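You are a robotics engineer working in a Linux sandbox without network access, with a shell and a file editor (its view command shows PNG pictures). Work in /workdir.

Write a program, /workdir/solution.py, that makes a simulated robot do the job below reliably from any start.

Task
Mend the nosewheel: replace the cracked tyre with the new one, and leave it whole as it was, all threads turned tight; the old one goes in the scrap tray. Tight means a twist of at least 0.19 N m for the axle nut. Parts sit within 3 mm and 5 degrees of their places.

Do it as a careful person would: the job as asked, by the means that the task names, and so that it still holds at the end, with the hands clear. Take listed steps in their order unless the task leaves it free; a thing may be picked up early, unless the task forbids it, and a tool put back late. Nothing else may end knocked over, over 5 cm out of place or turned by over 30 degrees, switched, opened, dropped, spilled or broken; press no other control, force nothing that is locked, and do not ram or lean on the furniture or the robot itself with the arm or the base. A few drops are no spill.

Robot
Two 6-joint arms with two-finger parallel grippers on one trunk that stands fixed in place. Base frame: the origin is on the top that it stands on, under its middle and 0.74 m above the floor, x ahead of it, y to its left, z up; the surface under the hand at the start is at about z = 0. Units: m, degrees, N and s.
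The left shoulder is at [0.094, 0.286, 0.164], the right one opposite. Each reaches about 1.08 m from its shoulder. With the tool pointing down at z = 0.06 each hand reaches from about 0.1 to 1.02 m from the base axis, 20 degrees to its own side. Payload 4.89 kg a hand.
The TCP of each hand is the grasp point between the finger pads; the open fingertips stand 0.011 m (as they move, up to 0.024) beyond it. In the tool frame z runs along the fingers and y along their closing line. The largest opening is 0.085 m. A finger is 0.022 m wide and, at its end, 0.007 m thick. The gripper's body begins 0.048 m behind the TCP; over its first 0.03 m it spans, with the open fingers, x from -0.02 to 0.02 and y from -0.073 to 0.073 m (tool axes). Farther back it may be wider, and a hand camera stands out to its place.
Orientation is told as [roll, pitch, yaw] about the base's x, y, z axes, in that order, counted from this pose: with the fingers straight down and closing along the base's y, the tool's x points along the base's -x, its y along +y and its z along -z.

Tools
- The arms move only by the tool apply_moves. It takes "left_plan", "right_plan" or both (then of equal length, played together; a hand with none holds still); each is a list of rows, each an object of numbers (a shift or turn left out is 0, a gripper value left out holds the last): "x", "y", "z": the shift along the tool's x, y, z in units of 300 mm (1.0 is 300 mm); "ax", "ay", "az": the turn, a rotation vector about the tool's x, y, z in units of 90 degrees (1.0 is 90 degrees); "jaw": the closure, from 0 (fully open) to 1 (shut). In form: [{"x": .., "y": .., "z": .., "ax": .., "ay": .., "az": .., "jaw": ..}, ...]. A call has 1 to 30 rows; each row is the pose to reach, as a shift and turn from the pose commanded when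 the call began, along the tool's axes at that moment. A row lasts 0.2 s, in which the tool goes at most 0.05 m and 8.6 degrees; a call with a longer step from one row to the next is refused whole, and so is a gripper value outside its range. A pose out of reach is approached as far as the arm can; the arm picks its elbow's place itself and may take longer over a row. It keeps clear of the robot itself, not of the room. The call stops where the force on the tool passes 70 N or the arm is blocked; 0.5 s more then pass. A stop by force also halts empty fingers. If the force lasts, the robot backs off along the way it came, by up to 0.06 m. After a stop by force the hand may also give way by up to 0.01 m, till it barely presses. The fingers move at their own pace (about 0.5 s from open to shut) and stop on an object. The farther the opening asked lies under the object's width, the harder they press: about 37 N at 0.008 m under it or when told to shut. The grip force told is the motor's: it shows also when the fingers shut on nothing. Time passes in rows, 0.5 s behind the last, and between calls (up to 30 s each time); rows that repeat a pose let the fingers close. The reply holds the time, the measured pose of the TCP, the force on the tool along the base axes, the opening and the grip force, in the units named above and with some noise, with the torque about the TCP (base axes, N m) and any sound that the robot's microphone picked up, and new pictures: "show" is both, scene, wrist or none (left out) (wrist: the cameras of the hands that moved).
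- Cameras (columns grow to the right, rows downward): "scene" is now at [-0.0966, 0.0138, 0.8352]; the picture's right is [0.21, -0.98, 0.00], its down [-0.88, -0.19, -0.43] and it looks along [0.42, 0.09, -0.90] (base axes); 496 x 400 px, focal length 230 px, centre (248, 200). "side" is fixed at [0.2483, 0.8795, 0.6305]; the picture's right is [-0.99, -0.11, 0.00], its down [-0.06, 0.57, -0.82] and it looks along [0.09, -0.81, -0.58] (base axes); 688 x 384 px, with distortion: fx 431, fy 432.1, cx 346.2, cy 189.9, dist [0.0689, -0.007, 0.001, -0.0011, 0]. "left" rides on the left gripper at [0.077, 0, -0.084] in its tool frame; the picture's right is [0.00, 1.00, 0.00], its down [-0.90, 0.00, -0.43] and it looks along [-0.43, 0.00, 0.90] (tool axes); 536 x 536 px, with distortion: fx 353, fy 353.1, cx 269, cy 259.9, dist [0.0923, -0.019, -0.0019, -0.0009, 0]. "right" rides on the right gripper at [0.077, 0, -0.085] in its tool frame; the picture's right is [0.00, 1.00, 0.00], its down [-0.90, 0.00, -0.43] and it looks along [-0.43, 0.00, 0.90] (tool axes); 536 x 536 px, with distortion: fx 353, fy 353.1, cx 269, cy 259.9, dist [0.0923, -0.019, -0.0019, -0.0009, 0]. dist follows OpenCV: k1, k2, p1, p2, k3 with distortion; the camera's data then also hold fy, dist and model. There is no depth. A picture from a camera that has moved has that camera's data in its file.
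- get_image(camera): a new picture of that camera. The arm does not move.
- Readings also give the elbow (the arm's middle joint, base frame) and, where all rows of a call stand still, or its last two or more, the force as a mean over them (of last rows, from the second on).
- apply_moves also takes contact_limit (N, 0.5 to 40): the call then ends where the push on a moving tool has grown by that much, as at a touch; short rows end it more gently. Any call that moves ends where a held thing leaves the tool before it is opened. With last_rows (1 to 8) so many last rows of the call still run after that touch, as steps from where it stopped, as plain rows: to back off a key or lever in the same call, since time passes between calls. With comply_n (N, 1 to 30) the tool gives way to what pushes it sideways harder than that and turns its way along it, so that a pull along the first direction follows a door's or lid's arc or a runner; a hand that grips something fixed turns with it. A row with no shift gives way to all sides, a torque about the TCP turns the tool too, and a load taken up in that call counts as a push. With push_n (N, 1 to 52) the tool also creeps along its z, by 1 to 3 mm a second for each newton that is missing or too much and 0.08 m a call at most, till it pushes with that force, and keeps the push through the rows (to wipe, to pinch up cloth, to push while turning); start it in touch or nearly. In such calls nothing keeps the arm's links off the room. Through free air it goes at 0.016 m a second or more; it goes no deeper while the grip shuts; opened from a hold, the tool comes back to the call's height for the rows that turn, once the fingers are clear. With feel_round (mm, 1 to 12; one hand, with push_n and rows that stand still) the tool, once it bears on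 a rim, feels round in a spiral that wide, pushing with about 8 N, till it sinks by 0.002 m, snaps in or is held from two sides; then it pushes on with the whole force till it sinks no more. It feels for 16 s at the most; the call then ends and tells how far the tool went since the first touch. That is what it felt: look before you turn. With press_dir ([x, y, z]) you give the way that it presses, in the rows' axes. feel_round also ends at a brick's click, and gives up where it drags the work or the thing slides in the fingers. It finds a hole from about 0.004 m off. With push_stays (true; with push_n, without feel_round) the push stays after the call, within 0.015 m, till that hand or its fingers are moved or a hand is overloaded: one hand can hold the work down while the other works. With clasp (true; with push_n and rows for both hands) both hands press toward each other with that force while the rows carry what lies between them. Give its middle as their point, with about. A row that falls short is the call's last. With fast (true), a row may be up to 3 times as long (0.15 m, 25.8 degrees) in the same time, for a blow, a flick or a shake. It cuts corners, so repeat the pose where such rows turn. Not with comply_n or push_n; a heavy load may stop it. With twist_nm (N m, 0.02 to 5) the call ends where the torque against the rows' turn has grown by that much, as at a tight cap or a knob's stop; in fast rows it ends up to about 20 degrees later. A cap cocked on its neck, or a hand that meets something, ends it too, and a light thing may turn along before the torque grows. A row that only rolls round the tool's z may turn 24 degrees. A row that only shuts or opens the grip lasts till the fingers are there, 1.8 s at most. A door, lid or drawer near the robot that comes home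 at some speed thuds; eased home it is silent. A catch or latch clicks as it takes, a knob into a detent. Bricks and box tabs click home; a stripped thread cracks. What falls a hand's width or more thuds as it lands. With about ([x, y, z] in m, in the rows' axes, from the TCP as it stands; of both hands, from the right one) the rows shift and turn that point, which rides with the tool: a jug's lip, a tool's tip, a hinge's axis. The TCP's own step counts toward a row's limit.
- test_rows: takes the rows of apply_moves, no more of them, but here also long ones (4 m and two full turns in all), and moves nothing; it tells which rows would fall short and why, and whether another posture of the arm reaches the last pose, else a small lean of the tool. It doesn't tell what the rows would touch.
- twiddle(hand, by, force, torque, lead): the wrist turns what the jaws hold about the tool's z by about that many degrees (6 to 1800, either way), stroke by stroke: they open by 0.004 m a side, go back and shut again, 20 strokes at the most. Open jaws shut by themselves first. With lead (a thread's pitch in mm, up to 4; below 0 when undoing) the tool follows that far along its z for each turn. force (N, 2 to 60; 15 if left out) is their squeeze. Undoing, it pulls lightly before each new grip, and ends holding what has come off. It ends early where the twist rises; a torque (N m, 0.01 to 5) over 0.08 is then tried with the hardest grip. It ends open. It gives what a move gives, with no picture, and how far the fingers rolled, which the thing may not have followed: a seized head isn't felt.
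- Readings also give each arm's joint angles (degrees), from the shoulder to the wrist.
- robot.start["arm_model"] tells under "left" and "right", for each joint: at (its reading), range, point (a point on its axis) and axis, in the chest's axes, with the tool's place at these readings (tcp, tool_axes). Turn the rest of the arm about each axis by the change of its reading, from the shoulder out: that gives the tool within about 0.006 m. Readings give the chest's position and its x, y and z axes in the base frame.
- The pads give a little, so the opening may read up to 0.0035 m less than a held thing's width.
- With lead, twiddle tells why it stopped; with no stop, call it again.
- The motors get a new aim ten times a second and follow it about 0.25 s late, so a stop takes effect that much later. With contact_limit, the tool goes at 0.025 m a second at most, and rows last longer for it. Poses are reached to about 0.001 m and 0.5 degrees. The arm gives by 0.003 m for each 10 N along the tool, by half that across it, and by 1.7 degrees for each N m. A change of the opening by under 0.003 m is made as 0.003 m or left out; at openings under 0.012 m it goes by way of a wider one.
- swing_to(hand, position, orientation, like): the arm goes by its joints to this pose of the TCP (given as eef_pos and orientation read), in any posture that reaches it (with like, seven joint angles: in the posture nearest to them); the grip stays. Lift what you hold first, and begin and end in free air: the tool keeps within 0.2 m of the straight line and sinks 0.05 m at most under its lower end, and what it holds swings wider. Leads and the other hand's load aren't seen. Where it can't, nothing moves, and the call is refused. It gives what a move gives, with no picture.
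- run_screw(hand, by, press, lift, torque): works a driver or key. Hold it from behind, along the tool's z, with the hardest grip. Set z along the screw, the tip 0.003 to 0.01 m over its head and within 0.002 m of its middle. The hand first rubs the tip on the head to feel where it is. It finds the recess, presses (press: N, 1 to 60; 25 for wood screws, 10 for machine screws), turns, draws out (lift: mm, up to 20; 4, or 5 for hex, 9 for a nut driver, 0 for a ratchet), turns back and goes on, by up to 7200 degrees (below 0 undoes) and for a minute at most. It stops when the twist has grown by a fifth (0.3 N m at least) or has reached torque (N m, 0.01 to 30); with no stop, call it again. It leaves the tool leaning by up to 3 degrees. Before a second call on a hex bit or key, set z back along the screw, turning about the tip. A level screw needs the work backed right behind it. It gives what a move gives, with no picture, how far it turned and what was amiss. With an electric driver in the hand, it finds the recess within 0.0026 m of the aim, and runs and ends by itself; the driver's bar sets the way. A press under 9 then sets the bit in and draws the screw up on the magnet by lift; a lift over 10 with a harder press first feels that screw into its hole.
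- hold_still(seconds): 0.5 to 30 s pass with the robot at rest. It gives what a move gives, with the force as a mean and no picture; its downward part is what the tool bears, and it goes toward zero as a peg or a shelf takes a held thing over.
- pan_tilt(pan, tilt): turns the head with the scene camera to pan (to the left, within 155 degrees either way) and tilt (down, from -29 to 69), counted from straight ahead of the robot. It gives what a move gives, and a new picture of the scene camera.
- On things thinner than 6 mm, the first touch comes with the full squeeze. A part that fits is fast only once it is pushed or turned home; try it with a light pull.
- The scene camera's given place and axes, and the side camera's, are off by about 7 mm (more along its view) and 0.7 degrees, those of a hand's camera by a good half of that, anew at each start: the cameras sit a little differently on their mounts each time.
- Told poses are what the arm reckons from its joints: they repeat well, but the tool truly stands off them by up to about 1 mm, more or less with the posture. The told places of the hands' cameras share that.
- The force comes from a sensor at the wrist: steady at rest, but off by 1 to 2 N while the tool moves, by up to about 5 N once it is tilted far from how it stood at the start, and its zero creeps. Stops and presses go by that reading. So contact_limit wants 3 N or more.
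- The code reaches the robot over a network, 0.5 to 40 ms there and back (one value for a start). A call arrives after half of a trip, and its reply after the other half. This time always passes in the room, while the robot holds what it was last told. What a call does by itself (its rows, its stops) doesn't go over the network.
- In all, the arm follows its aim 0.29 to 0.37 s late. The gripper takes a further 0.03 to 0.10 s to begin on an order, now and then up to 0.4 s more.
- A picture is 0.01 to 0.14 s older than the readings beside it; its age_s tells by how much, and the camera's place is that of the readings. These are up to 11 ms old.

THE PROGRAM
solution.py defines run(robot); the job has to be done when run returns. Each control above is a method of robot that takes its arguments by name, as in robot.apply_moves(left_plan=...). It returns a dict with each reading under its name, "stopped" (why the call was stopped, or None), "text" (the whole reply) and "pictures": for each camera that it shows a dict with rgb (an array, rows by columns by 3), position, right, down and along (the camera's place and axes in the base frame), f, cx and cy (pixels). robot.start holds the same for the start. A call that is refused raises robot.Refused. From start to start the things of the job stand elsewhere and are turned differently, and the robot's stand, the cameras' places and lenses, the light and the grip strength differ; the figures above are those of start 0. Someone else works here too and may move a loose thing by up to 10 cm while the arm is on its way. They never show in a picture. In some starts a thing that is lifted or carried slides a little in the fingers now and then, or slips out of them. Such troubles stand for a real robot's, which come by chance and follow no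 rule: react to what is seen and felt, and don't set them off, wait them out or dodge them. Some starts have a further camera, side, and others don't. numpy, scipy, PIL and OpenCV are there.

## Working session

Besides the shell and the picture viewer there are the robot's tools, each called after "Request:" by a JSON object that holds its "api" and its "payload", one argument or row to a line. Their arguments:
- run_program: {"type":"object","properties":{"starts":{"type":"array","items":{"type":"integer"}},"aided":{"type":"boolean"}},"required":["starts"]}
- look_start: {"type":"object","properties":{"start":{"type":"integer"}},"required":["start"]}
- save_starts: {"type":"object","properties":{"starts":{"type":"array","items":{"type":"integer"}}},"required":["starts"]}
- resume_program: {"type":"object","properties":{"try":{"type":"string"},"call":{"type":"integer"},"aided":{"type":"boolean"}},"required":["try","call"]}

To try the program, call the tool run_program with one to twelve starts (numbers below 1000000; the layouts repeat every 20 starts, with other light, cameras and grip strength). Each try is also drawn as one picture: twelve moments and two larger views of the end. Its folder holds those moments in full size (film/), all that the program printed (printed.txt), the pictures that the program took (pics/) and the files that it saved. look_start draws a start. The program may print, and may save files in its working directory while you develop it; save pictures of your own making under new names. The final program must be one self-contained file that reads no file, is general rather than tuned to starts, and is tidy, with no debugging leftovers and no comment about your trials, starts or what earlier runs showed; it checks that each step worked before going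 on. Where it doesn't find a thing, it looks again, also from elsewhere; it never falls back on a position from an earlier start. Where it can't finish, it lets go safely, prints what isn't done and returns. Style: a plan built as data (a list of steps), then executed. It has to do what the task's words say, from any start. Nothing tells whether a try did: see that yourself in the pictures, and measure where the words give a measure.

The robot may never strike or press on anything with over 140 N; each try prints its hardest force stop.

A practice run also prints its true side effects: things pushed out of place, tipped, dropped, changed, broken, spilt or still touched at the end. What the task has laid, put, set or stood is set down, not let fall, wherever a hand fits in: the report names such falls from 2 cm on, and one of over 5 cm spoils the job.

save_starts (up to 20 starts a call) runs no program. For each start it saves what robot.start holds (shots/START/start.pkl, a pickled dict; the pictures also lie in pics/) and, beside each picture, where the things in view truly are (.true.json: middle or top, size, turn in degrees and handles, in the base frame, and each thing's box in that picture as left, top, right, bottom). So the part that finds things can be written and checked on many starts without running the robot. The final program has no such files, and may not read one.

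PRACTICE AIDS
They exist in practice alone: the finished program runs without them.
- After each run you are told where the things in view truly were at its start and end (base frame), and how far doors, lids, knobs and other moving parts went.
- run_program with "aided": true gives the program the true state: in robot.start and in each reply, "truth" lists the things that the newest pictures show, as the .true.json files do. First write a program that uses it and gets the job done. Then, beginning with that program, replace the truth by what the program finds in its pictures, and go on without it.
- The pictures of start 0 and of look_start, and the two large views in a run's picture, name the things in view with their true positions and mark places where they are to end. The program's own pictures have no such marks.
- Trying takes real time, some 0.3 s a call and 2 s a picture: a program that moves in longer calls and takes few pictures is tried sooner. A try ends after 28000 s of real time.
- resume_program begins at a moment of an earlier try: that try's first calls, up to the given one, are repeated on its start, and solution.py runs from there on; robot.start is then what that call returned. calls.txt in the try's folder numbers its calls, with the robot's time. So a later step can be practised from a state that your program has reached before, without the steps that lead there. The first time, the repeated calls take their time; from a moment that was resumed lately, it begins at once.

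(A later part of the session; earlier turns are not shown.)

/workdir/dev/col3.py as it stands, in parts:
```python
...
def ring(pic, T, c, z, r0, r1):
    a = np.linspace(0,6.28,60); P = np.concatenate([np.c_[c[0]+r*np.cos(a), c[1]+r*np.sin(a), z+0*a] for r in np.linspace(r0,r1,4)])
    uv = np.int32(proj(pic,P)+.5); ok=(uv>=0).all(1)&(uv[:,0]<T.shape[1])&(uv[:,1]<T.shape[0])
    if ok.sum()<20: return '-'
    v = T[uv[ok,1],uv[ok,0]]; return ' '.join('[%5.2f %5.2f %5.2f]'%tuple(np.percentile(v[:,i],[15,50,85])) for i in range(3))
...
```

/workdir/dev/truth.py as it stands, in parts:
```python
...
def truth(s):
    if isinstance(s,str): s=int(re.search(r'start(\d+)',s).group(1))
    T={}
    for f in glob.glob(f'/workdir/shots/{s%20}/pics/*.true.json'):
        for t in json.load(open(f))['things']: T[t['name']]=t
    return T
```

```bash
cd /workdir && cat > src/a_head.py <<'E'
"""Replaces the cracked tyre of the nosewheel.

The left arm is folded away. The right one takes cap, nut, spacer and outer rim
off the upright axle and lays them on the mat, sets the cracked tyre into the
tray, and builds the wheel up again round the new tyre. Every loose thing is
looked for afresh before it is gripped. Lengths are in m, angles in degrees; a
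pose is [x, y, z, roll, pitch, yaw] of the TCP in the base frame.
"""
from collections import namedtuple

import cv2
import numpy as np
from scipy.spatial.transform import Rotation

# radius, brim: the outline seen from above and its height over the foot;
# width: the opening that holds it; hold: the fingertips' height over the foot;
# seat: the foot's height on the axle; ring: it is held from inside its bore.
Part = namedtuple("Part", "name colour radius brim height width hold seat ring")
CAP = Part("cap", "gold", 0.0093, 0.010, 0.015, 0.0184, 0.0015, 0.106, False)
NUT = Part("nut", "gold", 0.0133, 0.010, 0.010, 0.0264, 0.0015, 0.094, False)
SPACER = Part("spacer", "plain", 0.009, 0.010, 0.010, 0.018, 0.0015, 0.084, False)
RIM = Part("outer rim", "red", 0.029, 0.017, 0.027, 0.026, 0.0185, 0.057, False)
OLD_TYRE = Part("cracked tyre", "plain", 0.045, 0.018, 0.028, 0.0315, 0.015, 0.043, True)
NEW_TYRE = OLD_TYRE._replace(name="new tyre", colour="black")

AXLE_TOP = 0.114
THREAD_START = 0.100        # height of the nut's foot where the thread takes it
PITCH = 0.001
TIGHT = 0.31                # N m; the nut keeps somewhat less than it was given
TRAY_SIZE = (0.15, 0.13)
TRAY_FLOOR, TRAY_TOP = 0.004, 0.03
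LEAFLET_HALF, LEAFLET_LEAN, LEAFLET_DEPTH, LEAFLET_TOP = 0.21, 0.148, 0.195, 0.265

BENCH_MIDDLE, BENCH_HALF = np.array([0.3, 0.05]), np.array([0.45, 0.7])
CRUISE = 0.165              # TCP height at which a load clears the axle
OVERHEAD = 0.44             # TCP height at which the hand clears everything
CAMERA_OUT = 0.077          # the hand camera's distance from the tool's axis
NARROW = 0.014              # opening that fits into a tyre, astride the axle
STIFFNESS = 3300.0          # N/m along the tool


class Trouble(Exception):
    """A step did not work out; it may be tried again."""


def unit(degrees):
    return np.array([np.cos(np.radians(degrees)), np.sin(np.radians(degrees))])


def bearing(vector):
    return np.degrees(np.arctan2(vector[1], vector[0]))


def wrap(degrees):
    return (degrees + 180) % 360 - 180


def apart(a, b):
    return float(np.hypot(a[0] - b[0], a[1] - b[1]))


def upright(place, z, yaw):
    return np.array([place[0], place[1], z, 0.0, 0.0, yaw])


def raised(pose, dz):
    return pose + [0, 0, dz, 0, 0, 0]


def tool_axes(pose):
    return Rotation.from_euler("xyz", pose[3:], degrees=True).as_matrix() * [-1, 1, -1]


def tip(opening):
    """How far the fingertips stand beyond the TCP at this opening."""
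    return np.sqrt(0.0575 ** 2 - (opening / 2 - 0.0055) ** 2) - 0.033


def grip_height(part, foot):
    """TCP height at which the part is held when its foot is at this height."""
    return foot + part.hold + tip(part.width)


E
cat > src/b_vision.py <<'E'
# ---------------------------------------------------------------- seeing

# Tests on the logarithms of red/green, blue/green and green, each against the mat's.
COLOURS = {
    "mat": lambda r, b, g: (r < 0.145) & (abs(b) < 0.1) & (g > -1.0),
    "ground": lambda r, b, g: ((r < 0.145) & (g > -1.0)) | (b > 0.12),
    "plain": lambda r, b, g: (r >= 0.145) & (r < 0.6) & (b > -0.3) & (b < 0.1),
    "paper": lambda r, b, g: (r >= 0.145) & (r < 0.5) & (abs(b) < 0.2) & (g > -0.25),
    "black": lambda r, b, g: (r < 0.45) & (abs(b) < 0.12) & (g + 0.02 - 1.2 * r < -1.0),
    "red": lambda r, b, g: (r > 0.8) & (b > -0.5 * r),
    "orange": lambda r, b, g: (r > 0.6) & (b < -0.8 * r),
    "gold": lambda r, b, g: (r > 0.1) & (r < 0.7) & (b < -0.5),
}


class Patch:
    """A square grid of points on a level plane."""

    def __init__(self, middle, half, z, step):
        self.step = step
        self.corner = np.asarray(middle[:2]) - half
        nx, ny = np.round(2 * np.broadcast_to(half, 2) / step).astype(int) + 1
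        x, y = np.meshgrid(np.arange(nx), np.arange(ny))
        self.points = np.dstack([self.place(np.dstack([x, y])), np.full(x.shape, z)])

    def place(self, cell):
        return self.corner + np.asarray(cell) * self.step


class View:
    """A picture with its camera; its colours are told against the mat's."""

    def __init__(self, picture, correction=0.0):
        self.position = np.array(picture["position"]) + correction
        self.axes = np.array([picture["right"], picture["down"], picture["along"]])
        f = picture["f"]
        self.focus = np.array([f, picture.get("fy", f)])
        self.centre = np.array([picture["cx"], picture["cy"]])
        self.dist = picture.get("dist", np.zeros(5))
        logs = np.log(cv2.GaussianBlur(np.float32(picture["rgb"]), (0, 0), 0.8) + 8)
        tones = np.dstack([logs[..., 0] - logs[..., 1], logs[..., 2] - logs[..., 1], logs[..., 1]])
        r, b, g = tones[::3, ::3].reshape(-1, 3).T
        teal = (r < -0.1) & (r > -0.6) & (b > -0.3) & (b < 0.1) & (g > 4.2)
        if teal.sum() < 200:
            raise Trouble("the picture shows too little of the mat")
        self.tones = np.float32(tones - [np.median(v[teal]) for v in (r, b, g)])

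    def pixels(self, points):
        local = (points - self.position) @ self.axes.T
        x, y = np.moveaxis(local[..., :2] / np.maximum(local[..., 2:], 1e-3), -1, 0)
        k1, k2, p1, p2, k3 = self.dist
        rr = np.minimum(x * x + y * y, 2.0)
        bend = 1 + rr * (k1 + rr * (k2 + rr * k3))
        u = x * bend + 2 * p1 * x * y + p2 * (rr + 2 * x * x)
        v = y * bend + 2 * p2 * x * y + p1 * (rr + 2 * y * y)
        return np.stack([u, v], -1) * self.focus + self.centre

    def sample(self, points):
        """The three tones at a table of points; NaN outside the picture."""
        tones = cv2.remap(self.tones, np.float32(self.pixels(points)), None, cv2.INTER_LINEAR,
                          borderMode=cv2.BORDER_CONSTANT, borderValue=(np.nan,) * 3)
        return np.moveaxis(tones, -1, 0)

    def shows(self, colour, points):
        return COLOURS[colour](*self.sample(points))


def circle_points(middle, radii, z, count=72):
    """A table of points, one row for each direction and one column for each radius."""
    flat = np.asarray(middle[:2]) + unit(np.arange(count) * 360 / count).T[:, None] * np.c_[radii]
    return np.dstack([flat, np.full(flat.shape[:2], z)])


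def match_rings(view, rings, patch):
    """Where rings (inner radius, outer radius, colour, wanted) fit best; and how well, 0 to 1."""
    tones = view.sample(patch.points)
    span = int(max(ring[1] for ring in rings) / patch.step)
    radius = np.hypot(*np.mgrid[-span:span + 1, -span:span + 1]) * patch.step
    score = 1.0
    for inner, outer, colour, wanted in rings:
        kernel = np.float32((radius >= inner) & (radius <= outer))
        fits = np.float32((COLOURS[colour](*tones) == wanted) & np.isfinite(tones[0]))
        score = score * cv2.filter2D(fits, -1, kernel / kernel.sum(), borderType=cv2.BORDER_CONSTANT)
    _, best, _, cell = cv2.minMaxLoc(cv2.GaussianBlur(score, (0, 0), 1.0))
    return patch.place(cell), best


def find_wheel(view):
    """The axle's place by the red rim within the grey tyre, or None."""
    rings = [(0.012, 0.027, "red", True), (0.034, 0.042, "plain", True), (0.06, 0.075, "ground", True)]
    place, score = match_rings(view, rings, Patch(BENCH_MIDDLE, BENCH_HALF, RIM.seat + RIM.brim, 0.003))
    return place if score > 0.15 else None


def find_tyre(view, part, middle, half, foot=0.0):
    rings = [(0.0, 0.01, part.colour, False), (0.029, 0.040, part.colour, True),
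             (0.056, 0.064, part.colour, False)]
    place, score = match_rings(view, rings, Patch(middle, half, foot + part.height / 2, 0.002))
    return place if score > 0.3 else None


def blobs(view, colour, patch):
    """The outlines of the areas of this colour that lie wholly within picture and patch."""
    tones = view.sample(patch.points)
    unseen = np.uint8(~np.isfinite(tones[0]))
    unseen = cv2.dilate(unseen, np.ones((5, 5), np.uint8), borderValue=1)
    mask = cv2.morphologyEx(np.uint8(COLOURS[colour](*tones)), cv2.MORPH_CLOSE, np.ones((3, 3), np.uint8))
    lines = [line[:, 0] for line in cv2.findContours(mask, cv2.RETR_EXTERNAL, cv2.CHAIN_APPROX_NONE)[0]]
    return [np.float32(patch.place(line)) for line in lines
            if len(line) > 8 and not unseen[line[:, 1], line[:, 0]].any()]


def find_small(view, part, middle, half, foot=0.0):
    """Places of the areas that have the part's colour and about its size."""
    places = []
    for line in blobs(view, part.colour, Patch(middle, half, foot + part.height / 2, 0.001)):
        centre, sides, _ = cv2.minAreaRect(line)
        if 1.6 * part.radius < max(sides) < 2 * part.radius + 0.7 * part.height and min(sides) > 0.7 * part.height:
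            places.append(np.array(centre))
    return places


def find_tray(view):
    """The tray's middle and the bearing of its long side, or None."""
    for line in blobs(view, "orange", Patch(BENCH_MIDDLE, BENCH_HALF, TRAY_TOP, 0.002)):
        centre, sides, angle = cv2.minAreaRect(line)
        if np.allclose(sorted(sides, reverse=True), TRAY_SIZE, atol=0.025):
            return np.array(centre), angle + 90 * (sides[1] > sides[0])
    return None


def fit_outline(view, part, guess, foot):
    """The middle of the part's round outline near the guess, or None if it is not round."""
    middle = np.asarray(guess[:2])
    radii = np.arange(0.55 * part.radius, 1.5 * part.radius, 0.0001)
    for _ in range(3):
        points = circle_points(middle, radii, foot + part.brim)
        inside = view.shows(part.colour, points)
        ends = inside[:, :-1] & ~inside[:, 1:]
        nearest = np.argmin(np.where(ends, abs(radii[:-1] - part.radius), 1.0), axis=1)
        edge = points[np.arange(len(points)), nearest, :2][ends.any(axis=1)] - middle
        if len(edge) < len(points) / 2:
            return None
        terms, weights = np.c_[2 * edge, np.ones(len(edge))], np.ones(len(edge))
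        for _ in range(8):
            fit = np.linalg.lstsq(terms * weights[:, None], (edge ** 2).sum(axis=1) * weights, rcond=None)[0]
            radius = np.sqrt(abs(fit[2] + fit[:2] @ fit[:2]))
            errors = abs(np.linalg.norm(edge - fit[:2], axis=1) - radius)
            weights = 1 / (1 + (errors / max(1.5 * np.median(errors), 0.0002)) ** 2)
        middle = middle + fit[:2]
    on_circle = (errors < 0.0004 + 0.015 * part.radius).sum() / len(points)
    return middle if on_circle > 0.65 and abs(radius - part.radius) < 0.001 + 0.05 * part.radius else None


def find_leaflet(views):
    """The middle of the leaflet's foot line and the bearing in which it leans, or None."""
    def spots(across, rise):
        return [(side * a, h * LEAFLET_LEAN, max(h, 0) * LEAFLET_TOP) for a in across for h in rise for side in (-1, 1)]

    def best_of(poses, margin):
        edge = LEAFLET_HALF - margin
        groups = [("paper", True, spots(np.linspace(0.02, edge, 5), [4 * margin])),
                  ("paper", True, spots([edge], [0.15, 0.3, 0.5, 0.7])),
                  ("mat", True, spots(np.linspace(0.02, edge, 5), [-margin / LEAFLET_LEAN])),
                  ("paper", False, spots([LEAFLET_HALF + margin], [0.03, 0.1, 0.2, 0.3]))]
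        back, score = unit(poses[:, 2]).T[:, None], 1.0
        for colour, wanted, local in groups:
            u, v, z = np.array(local).T
            flat = poses[:, None, :2] + back * v[:, None] + back[..., ::-1] * [-1, 1] * u[:, None]
            points = np.dstack([flat, np.broadcast_to(z, flat.shape[:2])])
            tones = np.stack([view.sample(points) for view in views], axis=1)
            seen = np.isfinite(tones[0])
            fits = (COLOURS[colour](*tones) == wanted) & seen
            score = score * (fits.sum(axis=1) / np.maximum(seen.sum(axis=1), 1)).mean(axis=1)
        return poses[score > 0.98 * score.max()].mean(axis=0), score.max()

    pose = np.array([0.45, BENCH_MIDDLE[1], 0.0])
    for span, step, margin in (((0.3, 0.55, 48), (0.02, 0.025, 6), 0.02), ((0.03, 0.036, 8), (0.004, 0.004, 1), 0.006)):
        grid = np.meshgrid(*[np.arange(-a, a + b / 2, b) for a, b in zip(span, step)])
        pose, score = best_of(pose + np.stack(grid, -1).reshape(-1, 3), margin)
    return (pose[:2], pose[2]) if score > 0.12 else None


E
cat > dev/tv.py <<'E'
import sys, glob, pickle, time
sys.path.insert(0,'dev'); from truth import truth
exec(open('src/a_head.py').read()+open('src/b_vision.py').read())
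np.set_printoptions(precision=1, suppress=True)
_mr = match_rings
def match_rings(*a):
    global SC
    p, SC = _mr(*a); return p, SC
err = lambda p,t: None if p is None else np.round((p-np.array(t[:2]))*1e3,1)
load = lambda f: View(pickle.load(open(f,'rb'))['pic'])
if 'start' in sys.argv:
  for f in sorted(glob.glob('shots/*/start.pkl')):
    s=int(f.split('/')[1]); T=truth(s); v=View(pickle.load(open(f,'rb'))['pictures']['scene'])
    w=find_wheel(v); a=SC; t=find_tyre(v,NEW_TYRE,BENCH_MIDDLE,BENCH_HALF); tr=find_tray(v)
    print(s,'wheel',err(w,T['outer rim']['centre']),f'{a:.2f}','tyre',err(t,T['tyre']['centre']),f'{SC:.2f}','tray',tr and err(tr[0],T['scrap tray'].get('top') or T['scrap tray']['centre']))
else:
  for d in sorted(glob.glob('runs/012_start*')):
    if '16' in d: continue
    T=truth(d); vs=[load(f'{d}/{n}.pkl') for n in ('scene','sv0','sv1')]
    t0=time.time(); L=find_leaflet(vs); t=T['leaflet']; b=t['yaw']+90
    print(d,'leaflet',L and (err(L[0],np.array(t['centre'][:2])-0.0965*unit(b)),round(L[1]-b,1)),f'{time.time()-t0:.1f}s')
    for v in vs:
        w=find_wheel(v); a=SC; t=find_tyre(v,NEW_TYRE,BENCH_MIDDLE,BENCH_HALF); tr=find_tray(v)
        print('   wheel',err(w,T['outer rim']['centre']),f'{a:.2f}','tyre',err(t,T['tyre']['centre']),f'{SC:.2f}','tray',tr and (err(tr[0],T['scrap tray'].get('top') or T['scrap tray']['centre']),round(tr[1])))
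    print('   ',[err(fit_outline(load(f'{d}/cal{k}.pkl'),RIM,T['outer rim']['centre'],RIM.seat),T['outer rim']['centre']) for k in range(7)])
E
python3 dev/tv.py; python3 dev/tv.py start
```

```text
0 wheel [15. -8.] 0.47 tyre [-262.   61.] 0.41 tray [ 11. -12.]
1 wheel [-3. -2.] 0.46 tyre [ -11. -216.] 0.51 tray [-6.  8.]
10 wheel [ 3. -5.] 0.47 tyre [  3. -10.] 0.94 tray [-7.  2.]
11 wheel [ 3. -1.] 0.46 tyre [ 7. -2.] 0.65 tray [-1.  1.]
12 wheel [10.  3.] 0.50 tyre [ 5. 11.] 0.55 tray [8. 4.]
13 wheel [-6.  1.] 0.46 tyre [-2.  4.] 0.99 tray [-11.  -0.]
14 wheel [7. 0.] 0.51 tyre [ 3. 12.] 0.42 tray [8. 6.]
15 wheel [-12. -11.] 0.43 tyre [ -6. -14.] 0.73 tray [-15.  -4.]
16 wheel [ 1. -4.] 0.27 tyre [5. 0.] 1.00 tray [-1. -2.]
17 wheel [ 0. -7.] 0.45 tyre [  32. -233.] 0.48 tray [-0. -9.]
18 wheel [-7. -4.] 0.45 tyre [-162. -745.] 0.41 tray [-8. -3.]
19 wheel [-16.  -7.] 0.41 tyre [-180. -784.] 0.47 tray [-22.  -2.]
2 wheel [-12.  -6.] 0.41 tyre [-8. -5.] 0.99 tray None
3 wheel [9. 5.] 0.42 tyre [11.  7.] 0.94 tray [4. 7.]
4 wheel [5. 3.] 0.42 tyre [-238.  209.] 0.46 tray [2. 7.]
5 wheel [-9. -1.] 0.50 tyre [-8. -4.] 0.88 tray [-12.  -2.]
500000 wheel [ 6. -2.] 0.47 tyre [12. -1.] 0.66 tray [-0. -4.]
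500101 wheel [-6. -5.] 0.40 tyre [ -15. -220.] 0.40 tray [-11.   6.]
500202 wheel [15.  0.] 0.49 tyre [16.  5.] 1.00 tray None
500303 wheel [ 0. -4.] 0.44 tyre [ 3. -3.] 0.98 tray [-5.  1.]
500404 wheel [-1.  3.] 0.44 tyre [-2.  5.] 0.99 tray [-5.  7.]
500505 wheel [-3.  2.] 0.49 tyre [4. 4.] 0.78 tray [-5.  6.]
500606 wheel [ 0. 10.] 0.45 tyre [  31. -129.] 0.53 tray [-7. 12.]
500707 wheel [ 3. 11.] 0.43 tyre [-152.  198.] 0.35 tray [-0. 19.]
500808 wheel [ 6. 13.] 0.44 tyre [-134. -771.] 0.45 tray [ 5. 10.]
500909 wheel [-7.  5.] 0.37 tyre [-242. -843.] 0.45 tray [-5.  5.]
501010 wheel [-6. -2.] 0.49 tyre [-447. -756.] 0.43 tray [-11.   1.]
501111 wheel [-9.  2.] 0.44 tyre [-321. -256.] 0.37 tray [-10.   7.]
501212 wheel [1. 3.] 0.48 tyre [ 5. 13.] 0.58 tray [ 4. -2.]
501313 wheel [-6. 10.] 0.43 tyre [ 0. 12.] 0.95 tray [-14.   6.]
501414 wheel [ 1. -6.] 0.45 tyre [-139.  176.] 0.43 tray [ 2. -3.]
501515 wheel [0. 1.] 0.51 tyre [-290. -434.] 0.41 tray [-3. -2.]
501616 wheel [ 4. -7.] 0.27 tyre [ 5. -4.] 1.00 tray [-1. -2.]
501717 wheel [ 0. -1.] 0.40 tyre [  30. -227.] 0.47 tray [-5.  6.]
501818 wheel [-7. -1.] 0.44 tyre [-178. -245.] 0.40 tray [-6.  3.]
501919 wheel [-1. -4.] 0.46 tyre [ 4. 22.] 0.50 tray [-0. -6.]
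6 wheel [-6.  4.] 0.48 tyre [  25. -137.] 0.44 tray [-11.   7.]
7 wheel [ 3. -1.] 0.43 tyre [-100. -794.] 0.40 tray [ 1. -1.]
8 wheel [0. 1.] 0.53 tyre [ 6. -1.] 0.74 tray [-2.  2.]
9 wheel [-4. -1.] 0.34 tyre [-168. -175.] 0.47 tray [-10.   4.]Traceback (most recent call last):
  File "/workdir/dev/tv.py", line 20, in <module>
    t0=time.time(); L=find_leaflet(vs); t=T['leaflet']; b=t['yaw']+90
                      ~~~~~~~~~~~~^^^^
  File "<string>", line 263, in find_leaflet
  File "<string>", line 258, in best_of
IndexError: boolean index did not match indexed array along axis 0; size of axis is 23715 but size of corresponding boolean axis is 3
```

```bash
cd /workdir && sed -i 's/score = score \* (fits.sum(axis=1) \/ np.maximum(seen.sum(axis=1), 1)).mean(axis=1)/score = score * (fits.sum(axis=0) \/ np.maximum(seen.sum(axis=0), 1)).mean(axis=1)/; s/return place if score > 0.3 else None/return place if score > 0.55 else None/' src/b_vision.py && python3 dev/tv.py
```

```text
runs/012_start1 leaflet (array([-0. , -0.1]), np.float64(0.0)) 0.2s
   wheel [ 0. -2.] 0.43 tyre [ 1. -4.] 0.94 tray (array([-5.,  7.]), 90)
   wheel [  0. -14.] 0.16 tyre None 0.33 tray (array([-1., -2.]), 90)
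   wheel [ 0. -2.] 0.64 tyre [ 3. -4.] 1.00 tray None
    [array([ 0.1, -0.2]), array([ 0.3, -0.6]), array([ 0.6, -0.6]), array([ 0.3, -1. ]), array([-0.5, -0.5]), array([-0.3, -0.6]), None]
runs/012_start10 leaflet (array([-2.8, -4. ]), np.float64(0.5)) 0.2s
   wheel [ 0. -5.] 0.46 tyre [  1. -10.] 0.90 tray (array([-8.,  3.]), 90)
   wheel [ -3. -14.] 0.16 tyre None 0.33 tray (array([-5., -1.]), 90)
   wheel [-6. -2.] 0.64 tyre [-5. -2.] 1.00 tray None
    [array([-2. , -4.2]), array([-2.2, -5.3]), array([-3.8,  4.7]), array([-5.8, -1.4]), array([ 3.1, -4. ]), array([4.9, 1.7]), None]
runs/012_start12 leaflet (array([-1. ,  1.8]), np.float64(0.6)) 0.2s
   wheel [10.  3.] 0.50 tyre [13.  5.] 0.99 tray (array([8., 8.]), 90)
   wheel None 0.12 tyre None 0.34 tray (array([-3.,  1.]), 90)
   wheel [-2.  0.] 0.62 tyre [-1.  1.] 1.00 tray None
    [array([-1.7, -2.3]), array([-1.8, -2.6]), array([-1.4,  3.4]), array([-3.3,  1.1]), array([ 2.1, -2.8]), array([ 4.2, -0.5]), None]
runs/012_start2 leaflet (array([ 5.7, -4.6]), np.float64(0.0)) 0.2s
   wheel [-9. -9.] 0.44 tyre [-4. -9.] 0.98 tray None
   wheel [  3. -15.] 0.20 tyre None 0.34 tray (array([ 2., -5.]), 90)
   wheel [ 3. -6.] 0.64 tyre [ 8. -7.] 1.00 tray None
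    [array([3.2, 1.1]), array([2.3, 0.4]), array([ 0.4, -3. ]), array([ 2.3, -3. ]), array([-0.4,  1.9]), array([-2.7,  1.4]), None]
runs/012_start5 leaflet (array([-2.6, -1.1]), np.float64(1.0)) 0.2s
   wheel [-9. -1.] 0.49 tyre [-6.  0.] 1.00 tray (array([-12.,  -2.]), 90)
   wheel None 0.13 tyre None 0.32 tray (array([-4., -2.]), 90)
   wheel [-3. -1.] 0.63 tyre [ 4. -2.] 0.65 tray None
    [array([ 1.3, -2.2]), array([ 1.1, -0.7]), array([0.3, 0.4]), array([-0.2,  0.2]), array([ 2.4, -0.9]), array([ 3. , -0.5]), None]
```

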